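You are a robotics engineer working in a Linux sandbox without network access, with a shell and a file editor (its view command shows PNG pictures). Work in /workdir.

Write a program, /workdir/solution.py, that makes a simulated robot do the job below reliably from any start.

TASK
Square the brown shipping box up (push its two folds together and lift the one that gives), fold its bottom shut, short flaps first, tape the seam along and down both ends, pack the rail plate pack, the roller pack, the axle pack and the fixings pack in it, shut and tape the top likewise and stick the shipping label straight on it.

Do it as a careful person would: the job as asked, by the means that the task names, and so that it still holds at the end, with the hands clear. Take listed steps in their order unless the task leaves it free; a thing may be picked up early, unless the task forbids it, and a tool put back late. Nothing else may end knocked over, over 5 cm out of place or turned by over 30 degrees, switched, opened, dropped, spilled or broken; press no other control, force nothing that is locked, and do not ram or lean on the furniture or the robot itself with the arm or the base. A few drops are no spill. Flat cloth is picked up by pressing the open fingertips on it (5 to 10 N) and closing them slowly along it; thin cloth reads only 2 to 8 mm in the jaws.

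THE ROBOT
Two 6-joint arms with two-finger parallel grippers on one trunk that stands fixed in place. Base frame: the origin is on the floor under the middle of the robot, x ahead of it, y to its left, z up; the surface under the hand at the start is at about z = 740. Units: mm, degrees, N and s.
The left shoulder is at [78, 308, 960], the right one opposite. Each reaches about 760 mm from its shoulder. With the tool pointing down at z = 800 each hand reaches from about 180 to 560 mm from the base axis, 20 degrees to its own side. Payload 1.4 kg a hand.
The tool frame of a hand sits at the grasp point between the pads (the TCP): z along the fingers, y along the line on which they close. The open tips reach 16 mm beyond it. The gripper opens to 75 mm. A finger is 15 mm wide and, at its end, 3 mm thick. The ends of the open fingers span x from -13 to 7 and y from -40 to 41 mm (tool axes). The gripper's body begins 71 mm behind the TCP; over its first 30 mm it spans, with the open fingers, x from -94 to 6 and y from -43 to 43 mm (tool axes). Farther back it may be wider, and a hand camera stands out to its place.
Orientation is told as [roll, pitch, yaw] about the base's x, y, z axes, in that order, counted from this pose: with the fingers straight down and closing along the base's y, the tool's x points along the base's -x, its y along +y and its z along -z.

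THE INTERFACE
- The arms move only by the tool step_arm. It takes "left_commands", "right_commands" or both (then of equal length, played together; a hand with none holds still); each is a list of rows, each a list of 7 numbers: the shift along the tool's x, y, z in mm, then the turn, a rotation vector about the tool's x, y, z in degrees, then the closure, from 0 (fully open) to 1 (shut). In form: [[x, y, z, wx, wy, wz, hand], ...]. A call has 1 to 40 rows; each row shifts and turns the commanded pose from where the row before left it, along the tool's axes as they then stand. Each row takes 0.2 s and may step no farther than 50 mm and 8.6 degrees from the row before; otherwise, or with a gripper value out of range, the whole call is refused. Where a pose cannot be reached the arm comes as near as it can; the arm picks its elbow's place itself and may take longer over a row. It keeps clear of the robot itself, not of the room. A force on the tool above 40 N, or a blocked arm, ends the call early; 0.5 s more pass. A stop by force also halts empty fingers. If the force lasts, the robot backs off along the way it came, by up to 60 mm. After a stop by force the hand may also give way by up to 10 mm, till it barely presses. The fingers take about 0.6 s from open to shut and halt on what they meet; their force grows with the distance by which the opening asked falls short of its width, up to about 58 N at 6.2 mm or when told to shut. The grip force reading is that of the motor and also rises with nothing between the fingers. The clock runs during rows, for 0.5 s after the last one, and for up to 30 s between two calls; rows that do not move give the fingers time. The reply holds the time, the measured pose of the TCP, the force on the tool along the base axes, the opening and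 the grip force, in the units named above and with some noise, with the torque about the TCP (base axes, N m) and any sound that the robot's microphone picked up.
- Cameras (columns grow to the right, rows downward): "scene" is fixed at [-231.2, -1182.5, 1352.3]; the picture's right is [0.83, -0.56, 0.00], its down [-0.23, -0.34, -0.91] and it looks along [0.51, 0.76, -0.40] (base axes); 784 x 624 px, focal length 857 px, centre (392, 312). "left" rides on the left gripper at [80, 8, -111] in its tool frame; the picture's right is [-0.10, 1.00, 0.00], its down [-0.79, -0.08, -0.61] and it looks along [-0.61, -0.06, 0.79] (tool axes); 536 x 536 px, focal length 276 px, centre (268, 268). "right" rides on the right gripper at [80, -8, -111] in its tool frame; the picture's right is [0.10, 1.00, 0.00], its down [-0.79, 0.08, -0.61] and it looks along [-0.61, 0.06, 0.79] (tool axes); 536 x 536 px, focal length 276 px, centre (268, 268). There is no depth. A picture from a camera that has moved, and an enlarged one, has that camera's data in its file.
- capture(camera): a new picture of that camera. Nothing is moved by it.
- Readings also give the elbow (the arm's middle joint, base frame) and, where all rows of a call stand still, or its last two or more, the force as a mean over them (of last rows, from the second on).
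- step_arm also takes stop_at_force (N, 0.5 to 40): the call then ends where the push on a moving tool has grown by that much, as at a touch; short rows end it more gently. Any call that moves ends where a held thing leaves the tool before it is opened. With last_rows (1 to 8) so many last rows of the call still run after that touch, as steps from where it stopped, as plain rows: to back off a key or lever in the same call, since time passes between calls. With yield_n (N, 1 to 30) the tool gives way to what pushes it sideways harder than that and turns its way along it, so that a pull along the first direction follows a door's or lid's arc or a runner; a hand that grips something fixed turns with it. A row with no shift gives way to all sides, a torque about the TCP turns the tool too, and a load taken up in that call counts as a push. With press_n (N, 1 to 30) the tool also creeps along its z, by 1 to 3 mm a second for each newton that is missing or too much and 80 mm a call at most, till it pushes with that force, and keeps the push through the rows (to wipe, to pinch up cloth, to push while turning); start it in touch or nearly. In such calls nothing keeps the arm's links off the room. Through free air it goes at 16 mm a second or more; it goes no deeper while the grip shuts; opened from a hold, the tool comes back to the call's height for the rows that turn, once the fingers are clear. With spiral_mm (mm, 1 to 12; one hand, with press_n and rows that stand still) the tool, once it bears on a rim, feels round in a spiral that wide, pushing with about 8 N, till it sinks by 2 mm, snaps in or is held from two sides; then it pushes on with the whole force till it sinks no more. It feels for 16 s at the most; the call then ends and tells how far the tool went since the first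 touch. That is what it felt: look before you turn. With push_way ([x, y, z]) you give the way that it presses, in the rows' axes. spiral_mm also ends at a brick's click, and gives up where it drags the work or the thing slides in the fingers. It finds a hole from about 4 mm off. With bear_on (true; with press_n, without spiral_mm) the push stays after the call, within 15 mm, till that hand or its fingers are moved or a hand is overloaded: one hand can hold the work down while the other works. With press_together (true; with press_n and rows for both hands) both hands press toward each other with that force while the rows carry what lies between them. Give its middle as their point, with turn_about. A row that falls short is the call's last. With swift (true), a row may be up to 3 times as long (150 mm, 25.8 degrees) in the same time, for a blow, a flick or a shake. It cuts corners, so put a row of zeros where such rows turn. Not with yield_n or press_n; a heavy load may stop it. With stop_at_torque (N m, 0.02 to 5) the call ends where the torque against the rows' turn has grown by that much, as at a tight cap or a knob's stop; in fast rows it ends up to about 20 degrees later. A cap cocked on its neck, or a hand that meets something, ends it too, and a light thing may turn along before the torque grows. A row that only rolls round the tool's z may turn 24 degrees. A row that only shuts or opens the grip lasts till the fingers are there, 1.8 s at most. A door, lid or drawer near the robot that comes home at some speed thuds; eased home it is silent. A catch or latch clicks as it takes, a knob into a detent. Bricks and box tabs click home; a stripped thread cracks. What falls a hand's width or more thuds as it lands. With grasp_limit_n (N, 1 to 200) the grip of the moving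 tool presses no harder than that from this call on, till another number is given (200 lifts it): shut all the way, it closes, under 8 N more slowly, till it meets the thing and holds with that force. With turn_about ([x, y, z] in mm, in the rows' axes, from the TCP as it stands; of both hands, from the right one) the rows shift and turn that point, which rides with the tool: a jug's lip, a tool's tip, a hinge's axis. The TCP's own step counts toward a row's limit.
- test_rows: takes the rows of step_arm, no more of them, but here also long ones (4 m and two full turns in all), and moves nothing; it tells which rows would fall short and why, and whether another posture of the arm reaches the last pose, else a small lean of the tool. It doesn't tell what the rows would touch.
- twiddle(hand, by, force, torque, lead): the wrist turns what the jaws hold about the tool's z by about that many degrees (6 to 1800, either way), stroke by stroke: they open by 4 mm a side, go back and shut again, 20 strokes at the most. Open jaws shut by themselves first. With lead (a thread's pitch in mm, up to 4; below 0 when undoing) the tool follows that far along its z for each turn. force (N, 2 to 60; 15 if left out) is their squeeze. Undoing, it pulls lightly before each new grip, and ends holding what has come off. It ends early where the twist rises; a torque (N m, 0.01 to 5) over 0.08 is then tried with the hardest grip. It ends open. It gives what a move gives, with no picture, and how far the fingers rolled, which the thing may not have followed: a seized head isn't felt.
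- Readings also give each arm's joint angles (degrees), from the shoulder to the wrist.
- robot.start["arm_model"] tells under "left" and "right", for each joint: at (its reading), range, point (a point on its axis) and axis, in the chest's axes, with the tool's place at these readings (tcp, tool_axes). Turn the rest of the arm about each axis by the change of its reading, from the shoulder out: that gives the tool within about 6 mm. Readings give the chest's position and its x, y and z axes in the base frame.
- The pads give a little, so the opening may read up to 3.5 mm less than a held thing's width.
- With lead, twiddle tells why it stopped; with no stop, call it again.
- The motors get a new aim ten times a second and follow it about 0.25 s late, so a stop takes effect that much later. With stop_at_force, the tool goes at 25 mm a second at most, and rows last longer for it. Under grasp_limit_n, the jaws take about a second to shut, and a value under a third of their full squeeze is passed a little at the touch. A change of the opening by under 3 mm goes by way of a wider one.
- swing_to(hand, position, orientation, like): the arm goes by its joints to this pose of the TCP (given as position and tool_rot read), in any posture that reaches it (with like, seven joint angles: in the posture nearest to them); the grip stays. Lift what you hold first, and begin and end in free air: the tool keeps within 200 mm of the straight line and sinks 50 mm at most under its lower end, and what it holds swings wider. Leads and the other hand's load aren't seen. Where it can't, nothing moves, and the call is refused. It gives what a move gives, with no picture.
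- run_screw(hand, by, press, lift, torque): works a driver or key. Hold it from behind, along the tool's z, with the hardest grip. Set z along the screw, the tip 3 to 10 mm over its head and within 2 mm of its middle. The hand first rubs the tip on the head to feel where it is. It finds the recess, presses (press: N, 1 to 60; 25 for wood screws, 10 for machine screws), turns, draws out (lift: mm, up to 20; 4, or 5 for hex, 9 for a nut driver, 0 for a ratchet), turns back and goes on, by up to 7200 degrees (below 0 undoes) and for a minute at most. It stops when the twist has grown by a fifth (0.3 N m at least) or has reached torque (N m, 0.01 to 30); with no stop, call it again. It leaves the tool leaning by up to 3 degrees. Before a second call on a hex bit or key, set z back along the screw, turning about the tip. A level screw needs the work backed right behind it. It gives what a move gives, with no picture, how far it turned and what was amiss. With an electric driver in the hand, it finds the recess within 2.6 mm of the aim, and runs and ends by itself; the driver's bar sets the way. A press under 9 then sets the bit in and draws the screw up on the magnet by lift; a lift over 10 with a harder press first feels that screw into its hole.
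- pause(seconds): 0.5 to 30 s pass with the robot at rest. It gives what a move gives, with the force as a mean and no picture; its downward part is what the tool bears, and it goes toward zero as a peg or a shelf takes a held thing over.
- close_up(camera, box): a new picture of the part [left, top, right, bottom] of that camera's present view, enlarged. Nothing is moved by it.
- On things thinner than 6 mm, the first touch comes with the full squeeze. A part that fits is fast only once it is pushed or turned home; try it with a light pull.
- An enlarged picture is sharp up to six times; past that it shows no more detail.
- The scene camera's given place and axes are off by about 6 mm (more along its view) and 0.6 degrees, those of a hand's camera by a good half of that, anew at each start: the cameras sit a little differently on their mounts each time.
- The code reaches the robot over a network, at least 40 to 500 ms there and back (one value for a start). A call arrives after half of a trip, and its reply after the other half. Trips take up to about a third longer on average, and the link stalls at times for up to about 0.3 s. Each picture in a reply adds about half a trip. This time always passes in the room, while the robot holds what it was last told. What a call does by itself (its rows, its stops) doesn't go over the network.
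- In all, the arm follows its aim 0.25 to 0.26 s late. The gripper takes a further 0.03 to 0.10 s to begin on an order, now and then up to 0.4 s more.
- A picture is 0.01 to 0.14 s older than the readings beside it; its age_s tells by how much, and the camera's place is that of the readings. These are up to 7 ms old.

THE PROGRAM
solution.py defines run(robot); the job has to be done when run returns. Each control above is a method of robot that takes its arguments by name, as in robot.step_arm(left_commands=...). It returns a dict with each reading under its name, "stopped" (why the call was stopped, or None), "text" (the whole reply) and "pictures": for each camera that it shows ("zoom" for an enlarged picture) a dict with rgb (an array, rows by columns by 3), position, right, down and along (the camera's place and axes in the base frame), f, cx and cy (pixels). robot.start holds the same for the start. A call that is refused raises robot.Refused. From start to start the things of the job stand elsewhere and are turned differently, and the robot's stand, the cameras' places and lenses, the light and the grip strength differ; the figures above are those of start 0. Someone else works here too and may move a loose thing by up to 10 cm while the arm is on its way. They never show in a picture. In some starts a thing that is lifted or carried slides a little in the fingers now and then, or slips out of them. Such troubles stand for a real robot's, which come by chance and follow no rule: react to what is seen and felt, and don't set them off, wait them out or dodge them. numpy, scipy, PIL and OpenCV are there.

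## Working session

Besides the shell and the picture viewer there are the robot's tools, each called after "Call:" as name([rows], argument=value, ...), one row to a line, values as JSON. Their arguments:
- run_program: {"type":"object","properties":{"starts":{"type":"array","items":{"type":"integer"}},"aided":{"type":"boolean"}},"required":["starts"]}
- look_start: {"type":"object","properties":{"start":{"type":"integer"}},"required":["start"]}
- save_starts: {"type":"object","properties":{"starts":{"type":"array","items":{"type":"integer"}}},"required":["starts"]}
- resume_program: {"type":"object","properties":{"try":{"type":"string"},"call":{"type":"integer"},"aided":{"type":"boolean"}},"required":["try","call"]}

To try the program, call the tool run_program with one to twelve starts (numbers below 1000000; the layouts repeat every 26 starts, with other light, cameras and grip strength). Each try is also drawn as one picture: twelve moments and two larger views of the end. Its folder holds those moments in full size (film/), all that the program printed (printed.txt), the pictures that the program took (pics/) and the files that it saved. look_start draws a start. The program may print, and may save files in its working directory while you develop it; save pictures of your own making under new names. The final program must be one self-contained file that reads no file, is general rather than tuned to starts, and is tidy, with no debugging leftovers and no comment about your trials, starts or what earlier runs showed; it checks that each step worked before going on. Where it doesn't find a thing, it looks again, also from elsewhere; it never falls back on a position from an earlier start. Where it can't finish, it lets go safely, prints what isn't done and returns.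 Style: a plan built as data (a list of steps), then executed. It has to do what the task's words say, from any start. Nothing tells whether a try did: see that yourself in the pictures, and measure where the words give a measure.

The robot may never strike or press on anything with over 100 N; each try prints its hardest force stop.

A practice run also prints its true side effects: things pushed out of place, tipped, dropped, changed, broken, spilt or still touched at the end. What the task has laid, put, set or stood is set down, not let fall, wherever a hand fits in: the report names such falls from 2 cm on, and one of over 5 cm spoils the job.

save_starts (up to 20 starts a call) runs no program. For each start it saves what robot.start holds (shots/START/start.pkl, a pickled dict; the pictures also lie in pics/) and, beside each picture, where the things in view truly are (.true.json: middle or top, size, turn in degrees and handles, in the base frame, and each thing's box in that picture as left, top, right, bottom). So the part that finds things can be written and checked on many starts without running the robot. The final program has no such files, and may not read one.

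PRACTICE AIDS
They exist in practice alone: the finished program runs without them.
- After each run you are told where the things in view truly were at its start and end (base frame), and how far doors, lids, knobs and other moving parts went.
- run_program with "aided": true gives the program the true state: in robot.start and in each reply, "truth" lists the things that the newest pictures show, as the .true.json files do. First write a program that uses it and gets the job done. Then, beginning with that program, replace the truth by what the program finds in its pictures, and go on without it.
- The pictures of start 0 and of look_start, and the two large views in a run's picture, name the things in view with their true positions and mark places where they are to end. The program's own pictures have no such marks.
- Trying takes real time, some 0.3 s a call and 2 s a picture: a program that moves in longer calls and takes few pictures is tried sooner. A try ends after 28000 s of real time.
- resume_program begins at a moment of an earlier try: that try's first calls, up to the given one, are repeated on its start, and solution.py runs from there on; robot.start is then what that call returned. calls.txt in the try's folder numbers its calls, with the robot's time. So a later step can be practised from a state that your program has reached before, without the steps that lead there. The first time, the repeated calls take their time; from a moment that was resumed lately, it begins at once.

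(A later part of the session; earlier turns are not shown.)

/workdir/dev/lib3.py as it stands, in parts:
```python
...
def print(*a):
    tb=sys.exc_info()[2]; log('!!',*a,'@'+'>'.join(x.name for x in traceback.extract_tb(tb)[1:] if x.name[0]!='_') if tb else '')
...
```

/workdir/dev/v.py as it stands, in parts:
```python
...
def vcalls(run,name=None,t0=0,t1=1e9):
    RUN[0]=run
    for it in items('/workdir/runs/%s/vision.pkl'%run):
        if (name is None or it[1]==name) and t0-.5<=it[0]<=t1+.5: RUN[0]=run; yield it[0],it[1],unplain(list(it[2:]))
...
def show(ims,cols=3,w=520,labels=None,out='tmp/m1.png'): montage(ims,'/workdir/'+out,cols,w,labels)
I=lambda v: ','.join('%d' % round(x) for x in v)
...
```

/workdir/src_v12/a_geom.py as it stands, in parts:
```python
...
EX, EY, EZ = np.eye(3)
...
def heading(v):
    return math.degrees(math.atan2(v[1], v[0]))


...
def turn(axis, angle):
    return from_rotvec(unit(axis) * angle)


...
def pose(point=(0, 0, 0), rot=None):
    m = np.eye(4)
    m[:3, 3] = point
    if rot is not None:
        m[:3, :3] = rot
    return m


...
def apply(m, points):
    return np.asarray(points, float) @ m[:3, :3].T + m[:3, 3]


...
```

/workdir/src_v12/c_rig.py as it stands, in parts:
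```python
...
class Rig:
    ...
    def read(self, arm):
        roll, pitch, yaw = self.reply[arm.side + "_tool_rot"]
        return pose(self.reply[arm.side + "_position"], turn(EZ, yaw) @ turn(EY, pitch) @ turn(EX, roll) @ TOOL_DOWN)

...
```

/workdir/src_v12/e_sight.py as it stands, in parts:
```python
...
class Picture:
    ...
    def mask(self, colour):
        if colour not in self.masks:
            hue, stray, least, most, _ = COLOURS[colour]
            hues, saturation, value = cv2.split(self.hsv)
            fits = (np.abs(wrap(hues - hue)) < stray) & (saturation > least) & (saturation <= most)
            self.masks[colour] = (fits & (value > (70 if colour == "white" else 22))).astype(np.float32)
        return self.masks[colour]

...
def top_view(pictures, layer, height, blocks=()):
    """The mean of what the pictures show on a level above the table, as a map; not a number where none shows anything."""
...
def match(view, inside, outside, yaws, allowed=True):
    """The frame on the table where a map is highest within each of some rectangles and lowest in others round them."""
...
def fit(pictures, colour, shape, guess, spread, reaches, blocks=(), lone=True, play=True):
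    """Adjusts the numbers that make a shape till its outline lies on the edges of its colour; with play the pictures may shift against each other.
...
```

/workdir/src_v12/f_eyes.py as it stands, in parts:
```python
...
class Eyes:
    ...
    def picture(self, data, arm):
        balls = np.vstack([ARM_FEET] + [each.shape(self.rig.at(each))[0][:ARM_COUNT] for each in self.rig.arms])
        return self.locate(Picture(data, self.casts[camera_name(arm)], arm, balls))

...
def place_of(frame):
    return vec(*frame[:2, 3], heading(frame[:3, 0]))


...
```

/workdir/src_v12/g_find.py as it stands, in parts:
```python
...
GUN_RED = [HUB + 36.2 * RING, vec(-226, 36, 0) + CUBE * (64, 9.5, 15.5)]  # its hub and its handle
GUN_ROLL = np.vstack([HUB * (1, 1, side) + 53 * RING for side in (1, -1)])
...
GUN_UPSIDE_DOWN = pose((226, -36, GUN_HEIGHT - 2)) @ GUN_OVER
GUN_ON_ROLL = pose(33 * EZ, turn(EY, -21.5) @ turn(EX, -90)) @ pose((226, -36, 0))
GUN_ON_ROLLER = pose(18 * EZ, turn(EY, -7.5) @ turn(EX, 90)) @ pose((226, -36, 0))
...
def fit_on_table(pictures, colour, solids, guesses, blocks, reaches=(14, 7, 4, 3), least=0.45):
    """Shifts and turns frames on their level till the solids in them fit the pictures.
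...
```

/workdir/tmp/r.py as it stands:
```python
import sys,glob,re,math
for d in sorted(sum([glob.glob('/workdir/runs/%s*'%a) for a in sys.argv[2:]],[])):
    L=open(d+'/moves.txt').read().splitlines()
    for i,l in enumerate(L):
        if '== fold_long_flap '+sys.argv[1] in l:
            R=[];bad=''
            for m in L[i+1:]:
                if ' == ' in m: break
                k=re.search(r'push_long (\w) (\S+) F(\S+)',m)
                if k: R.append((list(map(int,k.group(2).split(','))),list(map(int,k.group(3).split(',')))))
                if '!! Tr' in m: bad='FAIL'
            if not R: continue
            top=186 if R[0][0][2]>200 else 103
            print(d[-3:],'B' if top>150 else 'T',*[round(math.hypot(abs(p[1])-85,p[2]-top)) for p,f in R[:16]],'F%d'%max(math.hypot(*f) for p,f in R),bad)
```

```bash
cd /workdir; python3 tmp/r.py near 078 | cut -c1-230; ls runs/078_start131/film; cat dev/near.py | head -30
```

```text
130 B 70 72 64 61 53 52 51 51 51 50 48 46 44 43 42 42 F16 FAIL
130 B 71 72 63 61 53 51 50 50 49 46 45 40 38 34 96 F17 FAIL
130 B 70 71 63 62 60 57 56 53 49 61 F8 
130 T 70 68 57 57 55 54 54 56 56 56 56 55 53 F9 
131 B 70 72 64 61 58 57 55 55 54 50 44 44 F11 
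133 B 72 75 67 67 64 63 63 63 63 61 55 42 36 105 F13 FAIL
133 B 72 81 106 F2 FAIL
133 B 73 80 107 F2 FAIL
133 B 65 65 71 70 69 70 F5 
133 T 72 71 62 61 60 60 60 60 59 59 59 57 F8 
135 B 71 73 65 64 61 60 60 60 60 60 59 55 48 42 31 102 F15 FAIL
135 B 62 63 68 67 69 66 F5 
135 T 70 71 64 64 59 59 59 59 60 59 59 58 56 F8 
136 B 72 73 64 64 63 59 55 51 49 55 F9 
136 T 73 72 60 59 60 59 59 60 59 60 60 59 57 F8 
138 B 72 73 68 60 57 55 55 55 56 55 55 54 51 51 51 51 F17 FAIL
138 B 73 75 67 64 62 61 60 61 60 60 59 59 58 56 56 56 F16 FAIL
138 B 69 70 72 72 72 70 70 70 F6 
138 T 71 69 61 60 60 60 60 59 59 59 57 55 F8 
139 B 71 71 65 60 56 54 54 54 54 54 53 49 49 49 49 49 F16 FAIL
139 B 72 71 65 63 59 57 57 58 57 54 45 41 43 F14 
139 T 73 69 64 62 61 60 61 60 60 61 60 58 58 F9 
140 B 69 70 63 62 58 56 55 52 48 48 F9 
140 T 71 70 59 59 57 56 56 56 57 56 55 55 F9 
143 B 72 72 64 64 63 62 58 55 53 55 F8 
143 T 73 73 64 63 64 63 64 64 65 64 64 64 62 61 F10 
144 B 70 71 64 63 61 59 57 52 49 46 54 F11 
144 T 71 70 61 60 60 59 59 59 58 58 57 56 F8 
149 B 71 73 65 65 62 59 57 54 51 56 F10 
149 T 69 68 57 57 55 56 56 56 56 57 56 54 F8 
150 B 71 72 64 64 61 59 56 54 49 51 F9 
150 T 71 68 58 57 57 56 57 56 56 55 53 F9 
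00_0s.png
01_124s.png
02_342s.png
03_584s.png
04_663s.png
05_747s.png
06_869s.png
07_910s.png
08_948s.png
09_996s.png
10_1025s.png
11_1063s.png
import sys,glob,re,math
for d in sorted(sum([glob.glob('/workdir/runs/%s*'%a) for a in sys.argv[1:]],[])):
    L=open(d+'/moves.txt').read().splitlines()
    for i,l in enumerate(L):
        if '== fold_long_flap near' in l:
            ch=[];n=0;box=[];bad=''
            for m in L[i+1:]:
                if ' == ' in m: break
                if 'choose' in m: ch.append(' '.join(m.split()[3:]))
                if 'push_long' in m and '!!' not in m: n+=1
                if re.search(r' box \d',m): box.append(m.split()[3]+' '+m.split()[4])
                if '!! Tr' in m: bad='FAIL'
            print(d[-12:].replace('_start',':'),l.split()[0],'|'.join(ch),'n%d'%n,box[:1],[b[3:] for b in box[-1:]],bad)
```

View /workdir/runs/078_start131/film.png

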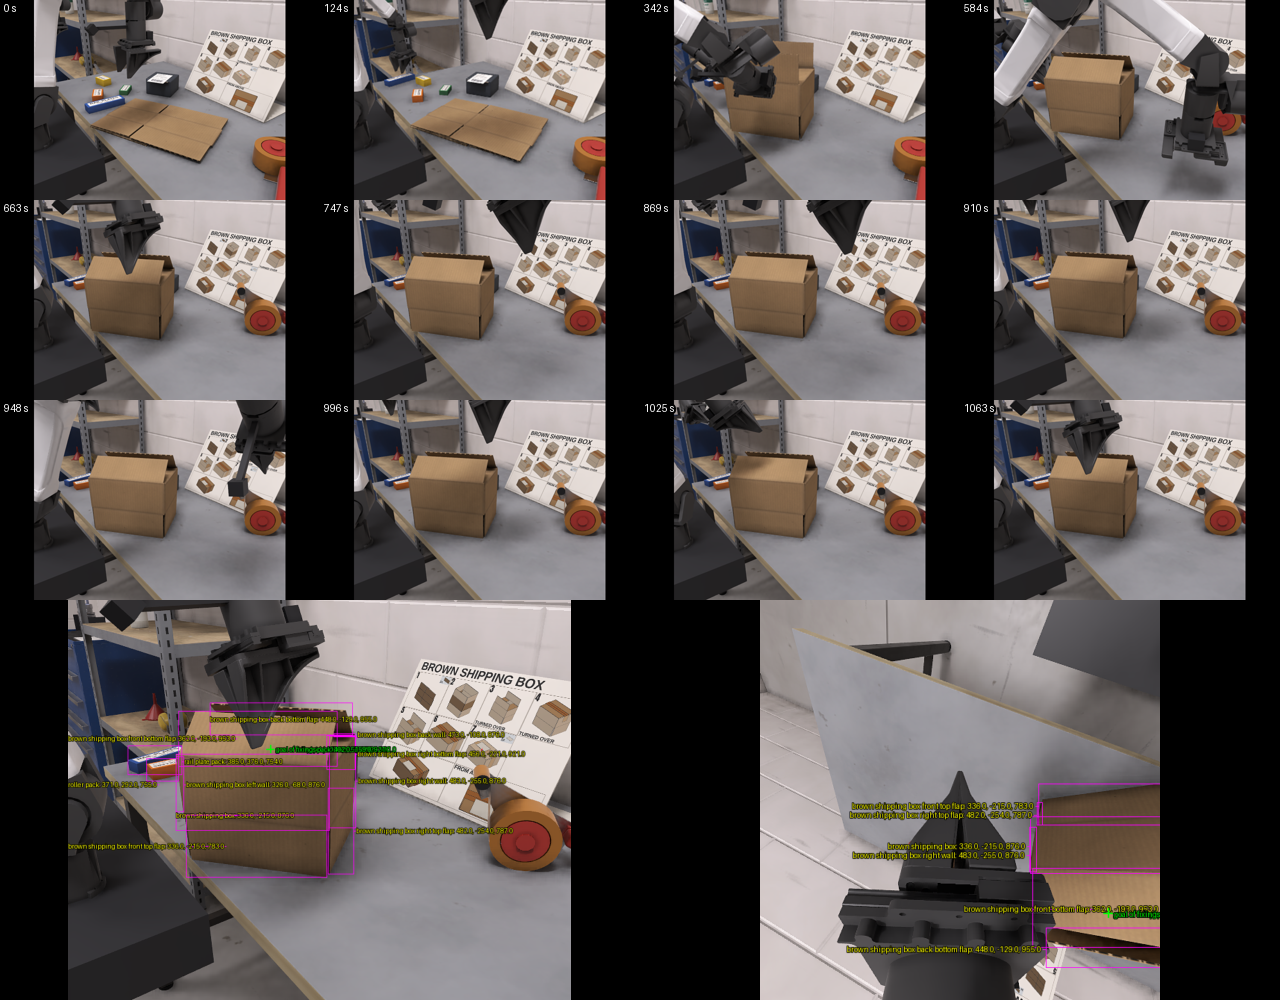

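```bash
cd /workdir && cat > tmp/t.py <<'EOF'
exec(open('dev/v.py').read())
ims=[]
for t,name,args in list(vcalls('078_start131','find_gun',480,555))[::2]:
    pictures,blocks,last,area=args[:4]
    red, reaches = top_view(pictures, lambda picture: picture.mask("gun"), 48, blocks), (20, 12, 6, 4, 3)
    frame = match(red, [(-55, -9, 0, 9), (0, -9, 55, 9)], [(-75, -40, 75, 40)], range(0, 180, 6), area)
    print(t,len(pictures),I(place_of(frame)))
    for k,rest in enumerate((GUN_UPSIDE_DOWN, GUN_ON_ROLL, GUN_ON_ROLLER)):
        for yaw in (0,180):
            g=fit_on_table(pictures, "gun", GUN_RED[1:], [frame @ pose(rot=turn(EZ, yaw)) @ rest], blocks, (32, *reaches),least=.05)
            if g is not None: print('  ',k,yaw,I(apply(g,(-226,36,0))),round(heading(g[:3,0])),[round(fit(pictures, colour, lambda shift: [apply(g, solid) + shift], np.zeros(3), (3, 3, 3), (6, 3), blocks)[1],2) for colour, solid in (("gun", GUN_RED[1]), ("tape", GUN_ROLL))])
    if len(pictures)==3: ims=[np.uint8(np.clip(p.rgb[...,::-1],0,255)) for p in pictures]
    ims.append(cv2.cvtColor(np.uint8(np.nan_to_num(red,nan=.3)*255),cv2.COLOR_GRAY2BGR))
show(ims[:6])
EOF
python3 tmp/t.py; cat src/e_sight.py | sed -n 1,194p
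```

```text
484.4 3 676,-472,156
   1 0 692,-480,773 157 [np.float64(0.45), np.float64(0.02)]
494.1 3 676,-476,156
   1 0 691,-480,773 157 [np.float64(0.44), np.float64(0.02)]
514.2 9 672,-476,150
   0 0 677,-472,767 147 [np.float64(0.18), np.float64(0.0)]
   0 180 677,-471,767 -35 [np.float64(0.17), np.float64(0.06)]
   1 0 688,-482,773 155 [np.float64(0.34), np.float64(0.01)]
   1 180 653,-465,773 -27 [np.float64(0.19), np.float64(0.12)]
   2 0 703,-484,758 150 [np.float64(0.2), np.float64(0.04)]
   2 180 685,-469,758 -36 [np.float64(0.14), np.float64(0.0)]
538.1 15 672,-472,156
   1 0 688,-483,773 155 [np.float64(0.27), np.float64(0.01)]
   1 180 653,-465,773 -25 [np.float64(0.18), np.float64(0.08)]
   2 0 720,-480,758 153 [np.float64(0.25), np.float64(0.05)]
# ---------------------------------------------------------------- pictures

# A colour: its hue and how far that may stray, its least and most saturation, and the mix of red, green and blue that brings it out.
COLOURS = {"card": (34, 9, 0.25, 0.68, (1, 0, -1)), "rail plate": (222, 14, 0.33, 1, (-1, 0, 1)), "roller": (22, 6, 0.45, 1, (1, 0, -1)),
           "axle": (134, 22, 0.24, 1, (-1.4, 2, -0.6)), "fixings": (47, 7, 0.45, 1, (0.5, 0.5, -1)), "gun": (2, 11, 0.4, 1, (1, -1, 0)),
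           "tape": (31, 9, 0.52, 1, (1, 0, -1)), "white": (0, 999, -1, 0.22, (0, 0, 0.6))}
CUBE = np.array([(x, y, z) for x in (-1, 1) for y in (-1, 1) for z in (-1, 1)], float)
MAP_STEP = 4.0
MAP_X, MAP_Y = np.meshgrid(np.arange(120, 984, MAP_STEP), np.arange(-840, 600, MAP_STEP))


def corners(blocks):
    return [apply(frame, CUBE * half) for frame, half in blocks]


def camera_axes(right, down, along):
    u, _, v = np.linalg.svd(np.column_stack([right, down, along]))
    return u @ v


class Picture:
    """A picture with true colours, the arm that took it, its camera's given and true pose, and the balls of the arms as they stood."""

    def __init__(self, data, cast, arm, balls):
        self.raw, self.arm, self.balls = data["rgb"], arm, balls
        self.given = self.camera = pose(data["position"], camera_axes(data["right"], data["down"], data["along"]))
        self.focal, self.centre, self.size = data["f"], vec(data["cx"], data["cy"]) - 0.5, vec(*self.raw.shape[1::-1])
        self.balance(cast)

    def balance(self, cast):
        self.rgb, self.masks = self.raw / np.float32(cast), {}
        self.hsv = cv2.cvtColor(cv2.GaussianBlur(self.rgb, (0, 0), 0.8), cv2.COLOR_RGB2HSV)

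    def project(self, points):
        local = apply(inverse(self.camera), points)
        return local[..., :2] / np.maximum(local[..., 2:], 1) * self.focal + self.centre, local[..., 2]

    def sees(self, points, blocks=()):
        """Which points lie in the picture and are hidden neither by the robot nor by blocks."""
        pixels, depth = self.project(points)
        seen = (depth > 20) & np.all((pixels > 3) & (pixels < self.size - 4), axis=1)
        eye = self.camera[:3, 3]
        rays, balls = points - eye, self.balls[np.linalg.norm(self.balls[:, :3] - eye, axis=1) > 65]
        centres, lengths = balls[:, :3] - eye, np.sum(rays ** 2, axis=1)[:, None]
        dots = rays @ centres.T
        shares = np.clip(dots / lengths, 0, 1)
        seen &= np.all(np.sum(centres ** 2, axis=1) - 2 * shares * dots + shares ** 2 * lengths > (balls[:, 3] + 7) ** 2, axis=1)
        for frame, half in [*blocks, *STAND_BLOCKS]:
            start, way = apply(inverse(frame), eye), rays @ frame[:3, :3] + 1e-9
            near, far = np.sort([(-half - start) / way, (half - start) / way], axis=0)
            seen &= np.maximum(near.max(axis=1), 0) > np.minimum(far.min(axis=1), 1)
        return seen

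    def colours(self, points, blocks=()):
        """The colours at those of some points that it shows."""
        return sample(self.rgb, self.project(points)[0])[self.sees(points, blocks)]

    def mask(self, colour):
        if colour not in self.masks:
            hue, stray, least, most, _ = COLOURS[colour]
            hues, saturation, value = cv2.split(self.hsv)
            fits = (np.abs(wrap(hues - hue)) < stray) & (saturation > least) & (saturation <= most)
            self.masks[colour] = (fits & (value > (70 if colour == "white" else 22))).astype(np.float32)
        return self.masks[colour]

    def filled(self, colour):
        """The patches of a colour with whatever they enclose."""
        mask = self.mask(colour).astype(np.uint8)
        for patch in cv2.findContours(mask, cv2.RETR_EXTERNAL, cv2.CHAIN_APPROX_SIMPLE)[0]:
            cv2.fillConvexPoly(mask, cv2.convexHull(patch), 1)
        return mask.astype(np.float32)


def sample(image, pixels):
    grid = np.clip(pixels, -9, 9999).astype(np.float32).reshape(len(pixels), -1, 2)
    return cv2.remap(image, grid, None, cv2.INTER_LINEAR, borderMode=cv2.BORDER_REPLICATE).reshape(pixels.shape[:-1] + image.shape[2:])


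def top_view(pictures, layer, height, blocks=()):
    """The mean of what the pictures show on a level above the table, as a map; not a number where none shows anything."""
    points = np.dstack([MAP_X, MAP_Y, np.full(MAP_X.shape, TABLE + height)])
    sparse, total, count = points[1::3, 1::3], 0.0, 0.0
    for picture in pictures:
        seen = np.kron(picture.sees(sparse.reshape(-1, 3), blocks).reshape(sparse.shape[:2]), np.ones((3, 3)))
        rays = points - picture.camera[:3, 3]
        weight = seen * np.maximum(-rays[..., 2], 0) ** 2 / np.sum(rays ** 2, axis=2)
        total, count = total + weight * sample(layer(picture), picture.project(points)[0]), count + weight
    return total / np.where(count > 0.01, count, np.nan)


def match(view, inside, outside, yaws, allowed=True):
    """The frame on the table where a map is highest within each of some rectangles and lowest in others round them."""
    half = int(np.max(np.abs(outside)) * 1.42 / MAP_STEP) + 1
    x, y = np.meshgrid(*[np.arange(-half, half + 1) * MAP_STEP] * 2)
    layers, best = np.dstack([np.nan_to_num(view), np.isfinite(view)]).astype(np.float32), (-1.0, np.eye(4))

    def mean(area):
        total, seen = cv2.split(cv2.filter2D(layers, -1, np.float32(area / area.sum()), borderType=cv2.BORDER_CONSTANT))
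        return total / np.where(seen > 0.4, seen, np.nan), seen

    for yaw in yaws:
        u, v = x * cos(yaw) + y * sin(yaw), y * cos(yaw) - x * sin(yaw)
        within, around = (np.array([(u > a) & (v > b) & (u < c) & (v < d) for a, b, c, d in areas]) for areas in (inside, outside))
        high, seen = np.min([mean(area) for area in within], axis=0)
        contrast = np.nan_to_num(high - mean(around.any(axis=0) & ~within.any(axis=0))[0]) * (1 + seen) * allowed
        at = np.unravel_index(np.argmax(contrast), contrast.shape)
        if contrast[at] > best[0]:
            best = contrast[at], flat_pose(MAP_X[at], MAP_Y[at], TABLE, yaw)
    return best[1]


class Outline:
    """Points along the outline of some convex solids in a picture, and the edges of a colour found near them."""

    def __init__(self, picture, colour, solids, reach, blocks, lone, play, shift):
        pixels, depth = picture.project(np.vstack(solids))
        self.picture, self.play = picture, play * (1 + depth.mean() / 350)
        cover, marks, first = np.zeros(picture.rgb.shape[:2], np.uint8), [], 0
        for solid in solids if depth.min() > 20 else []:
            ring = first + cv2.convexHull(np.float32(pixels[first:first + len(solid)]), returnPoints=False).ravel()
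            cv2.fillConvexPoly(cover, np.int32(np.round(pixels[ring])), 1)
            for a, b in zip(ring, np.roll(ring, -1)):
                count = round(norm(solid[a - first] - solid[b - first]) / 8)
                marks += [(a, b, (k + 0.5) / count) for k in range(count)]
            first += len(solid)
        marks = np.reshape(marks, (-1, 3))
        self.ends, self.shares = marks[:, :2].astype(int), marks[:, 2:]
        self.normals = (pixels[self.ends[:, 1]] - pixels[self.ends[:, 0]])[:, ::-1] * (1, -1)
        self.normals /= np.linalg.norm(self.normals, axis=1)[:, None] + 1e-9
        points = self.points(solids)
        self.edges, depth = picture.project(points)
        self.scale, self.expected = depth / picture.focal, 0
        if len(marks):
            self.keep(picture.sees(points, blocks) & (sample(cover, self.edges + 2.5 * self.normals) == 0))
            self.expected = len(self.edges)
        if self.expected:
            self.edges += self.play * shift / self.scale[:, None]
            self.seek(colour, reach, lone)

    def points(self, solids):
        ends = np.vstack(solids)[self.ends]
        return ends[:, 0] + self.shares * (ends[:, 1] - ends[:, 0])

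    def keep(self, which):
        self.ends, self.shares, self.normals, self.edges, self.scale = (
            values[which] for values in (self.ends, self.shares, self.normals, self.edges, self.scale))

    def seek(self, colour, reach, lone):
        """Moves each point across the outline to where the colour falls off; lone tells that it does not go on beyond."""
        reaches = np.maximum(reach / self.scale, 2.5)[:, None]
        steps = np.arange(-int(min(reaches.max(), 120)) - 4, int(min(reaches.max(), 120)) + 4.1, 0.5)
        lines, aside = self.edges[:, None] + steps[:, None] * self.normals[:, None], (self.normals[:, ::-1] * (1, -1))[:, None]
        rgb, mask = (np.mean([sample(image, lines + k * aside) for k in (-2, -1, 0, 1, 2)], axis=0)
                     for image in (self.picture.rgb, self.picture.mask(colour)))
        key = rgb @ COLOURS[colour][4]
        fall = sum(np.roll(key, k, axis=1) - np.roll(key, -k, axis=1) for k in (1, 2)) / 2
        merit = fall * np.roll(mask, 5, axis=1) * (1 - 0.75 * lone * np.roll(mask, -6, axis=1)) * np.clip(2 - 2 * (steps / reaches) ** 2, 0, 1)
        best = np.argmax(merit, axis=1)[:, None]
        peak = np.take_along_axis(fall, best, axis=1)
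        weights = np.maximum(fall - 0.5 * peak, 0) * (np.abs(steps - steps[best]) < 2.1) + 1e-9
        self.edges = self.edges + self.normals * (weights @ steps / weights.sum(axis=1))[:, None]
        self.keep((peak[:, 0] > 6) & (merit.max(axis=1) > 2.5))

    def misfit(self, solids):
        return np.sum((self.picture.project(self.points(solids))[0] - self.edges) * self.normals, axis=1) * self.scale


def fit(pictures, colour, shape, guess, spread, reaches, blocks=(), lone=True, play=True):
    """Adjusts the numbers that make a shape till its outline lies on the edges of its colour; with play the pictures may shift against each other.

    Gives the numbers, the share of the outline that is borne out, and how unsure each number is."""
    guess, spread, count = np.array(guess, float), np.array(spread, float), len(guess)
    change = np.zeros(count + 2 * len(pictures))

    def misfits(change):
        solids = shape(guess + change[:count] * spread)
        return np.concatenate([[]] + [outline.misfit(solids) for outline in outlines]) + shifts @ change[count:]

    for reach in reaches:
        outlines = [Outline(picture, colour, shape(guess + change[:count] * spread), reach, blocks, lone, play and len(pictures) > 1, shift)
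                    for picture, shift in zip(pictures, change[count:].reshape(-1, 2))]
        grain = np.maximum(np.concatenate([[]] + [outline.scale for outline in outlines]), 1)
        shifts = block_diag(np.zeros((0, 0)), *(outline.normals * outline.play for outline in outlines))
        off, step = misfits(change), np.zeros(len(change))
        slopes = np.column_stack([(misfits(change + 0.01 * axis) - off) * 100 for axis in np.eye(count, len(change))] + [shifts])
        for _ in range(8):
            weights = 1 / (1 + ((off + slopes @ step) / np.maximum(reach / 4, grain)) ** 2) / (4 * grain ** 2 + reach ** 2 / 4)
            firmness = (slopes.T * weights) @ slopes + np.eye(len(change))
            step = -np.linalg.solve(firmness, (slopes.T * weights) @ off + change)
        change += step
    borne = np.sum(np.abs(misfits(change)) < 1.5 + grain) / max(12, sum(outline.expected for outline in outlines))
    return guess + change[:count] * spread, borne, spread * np.sqrt(np.diag(np.linalg.inv(firmness))[:count])
```

View /workdir/tmp/m1.png

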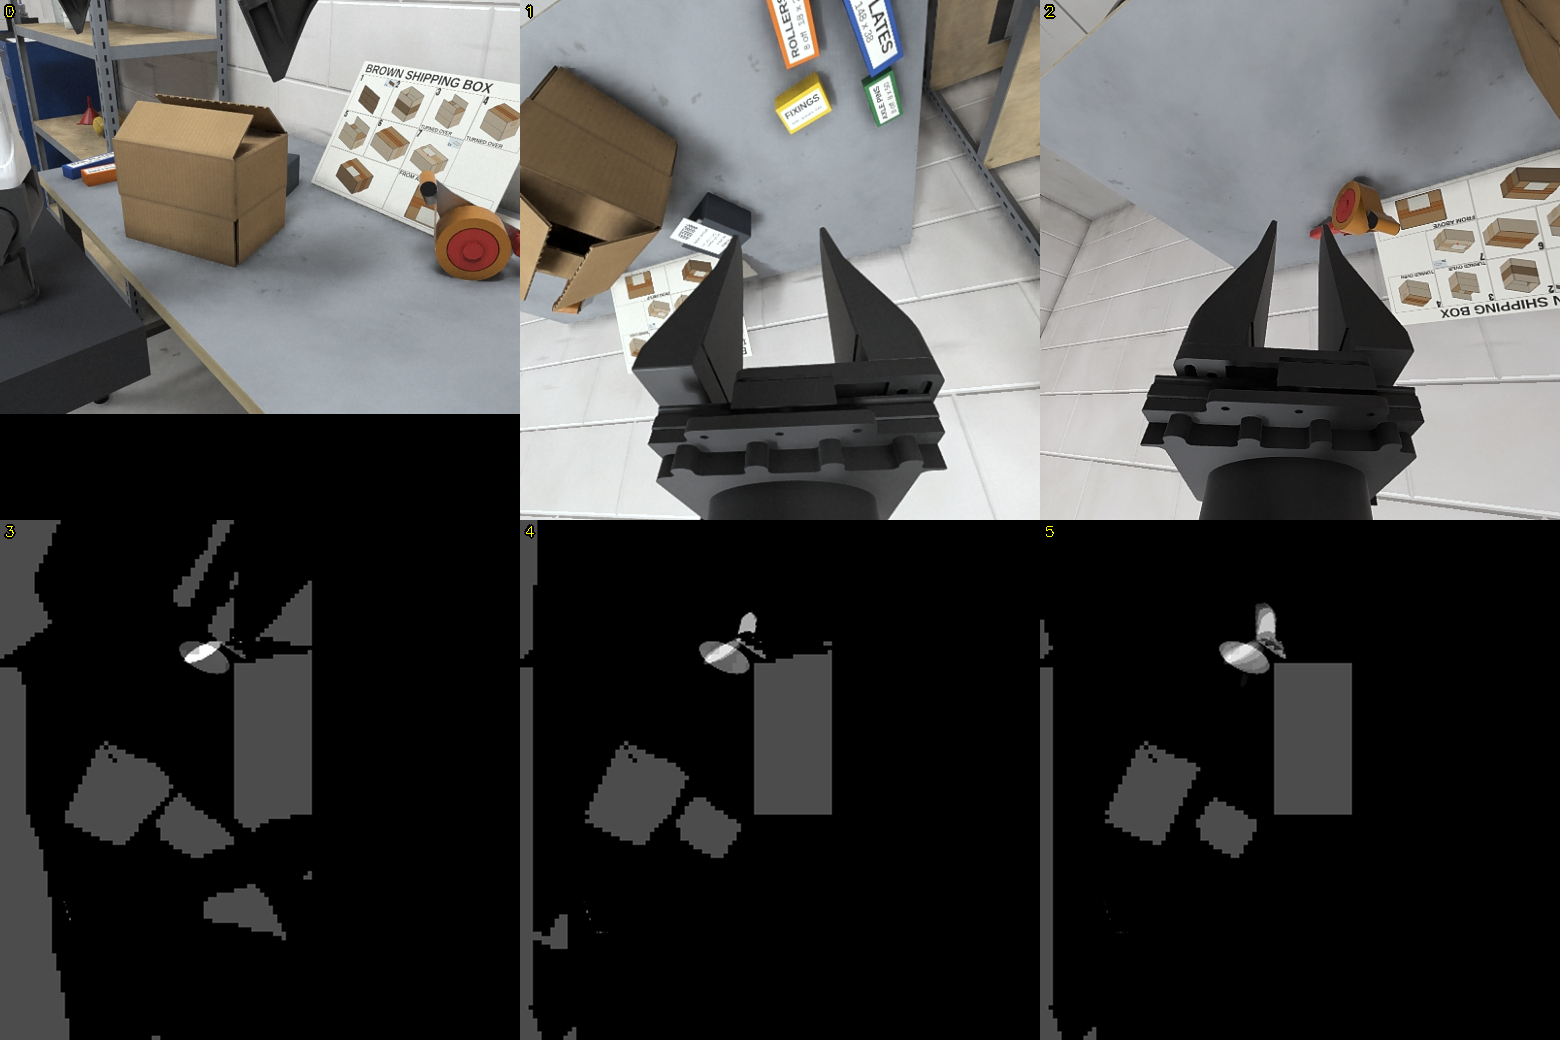

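```bash
cd /workdir && ls && wc -l src/*.py
```

```text
__pycache__
dev
pics
runs
shots
solution.py
src
src_old
src_v1
src_v10
src_v11
src_v12
src_v2
src_v3
src_v4
src_v5
src_v6
src_v7
src_v8
src_v9
start0
tmp
   121 src/a_geom.py
   194 src/b_body.py
   224 src/c_rig.py
   118 src/d_things.py
   194 src/e_sight.py
   110 src/f_eyes.py
   159 src/g_find.py
   125 src/h_look.py
   273 src/j_packs.py
   125 src/k_square.py
   143 src/l_carry.py
   169 src/m_flaps.py
   375 src/n_tape.py
   128 src/o_label.py
   115 src/z_plan.py
  2573 total
```

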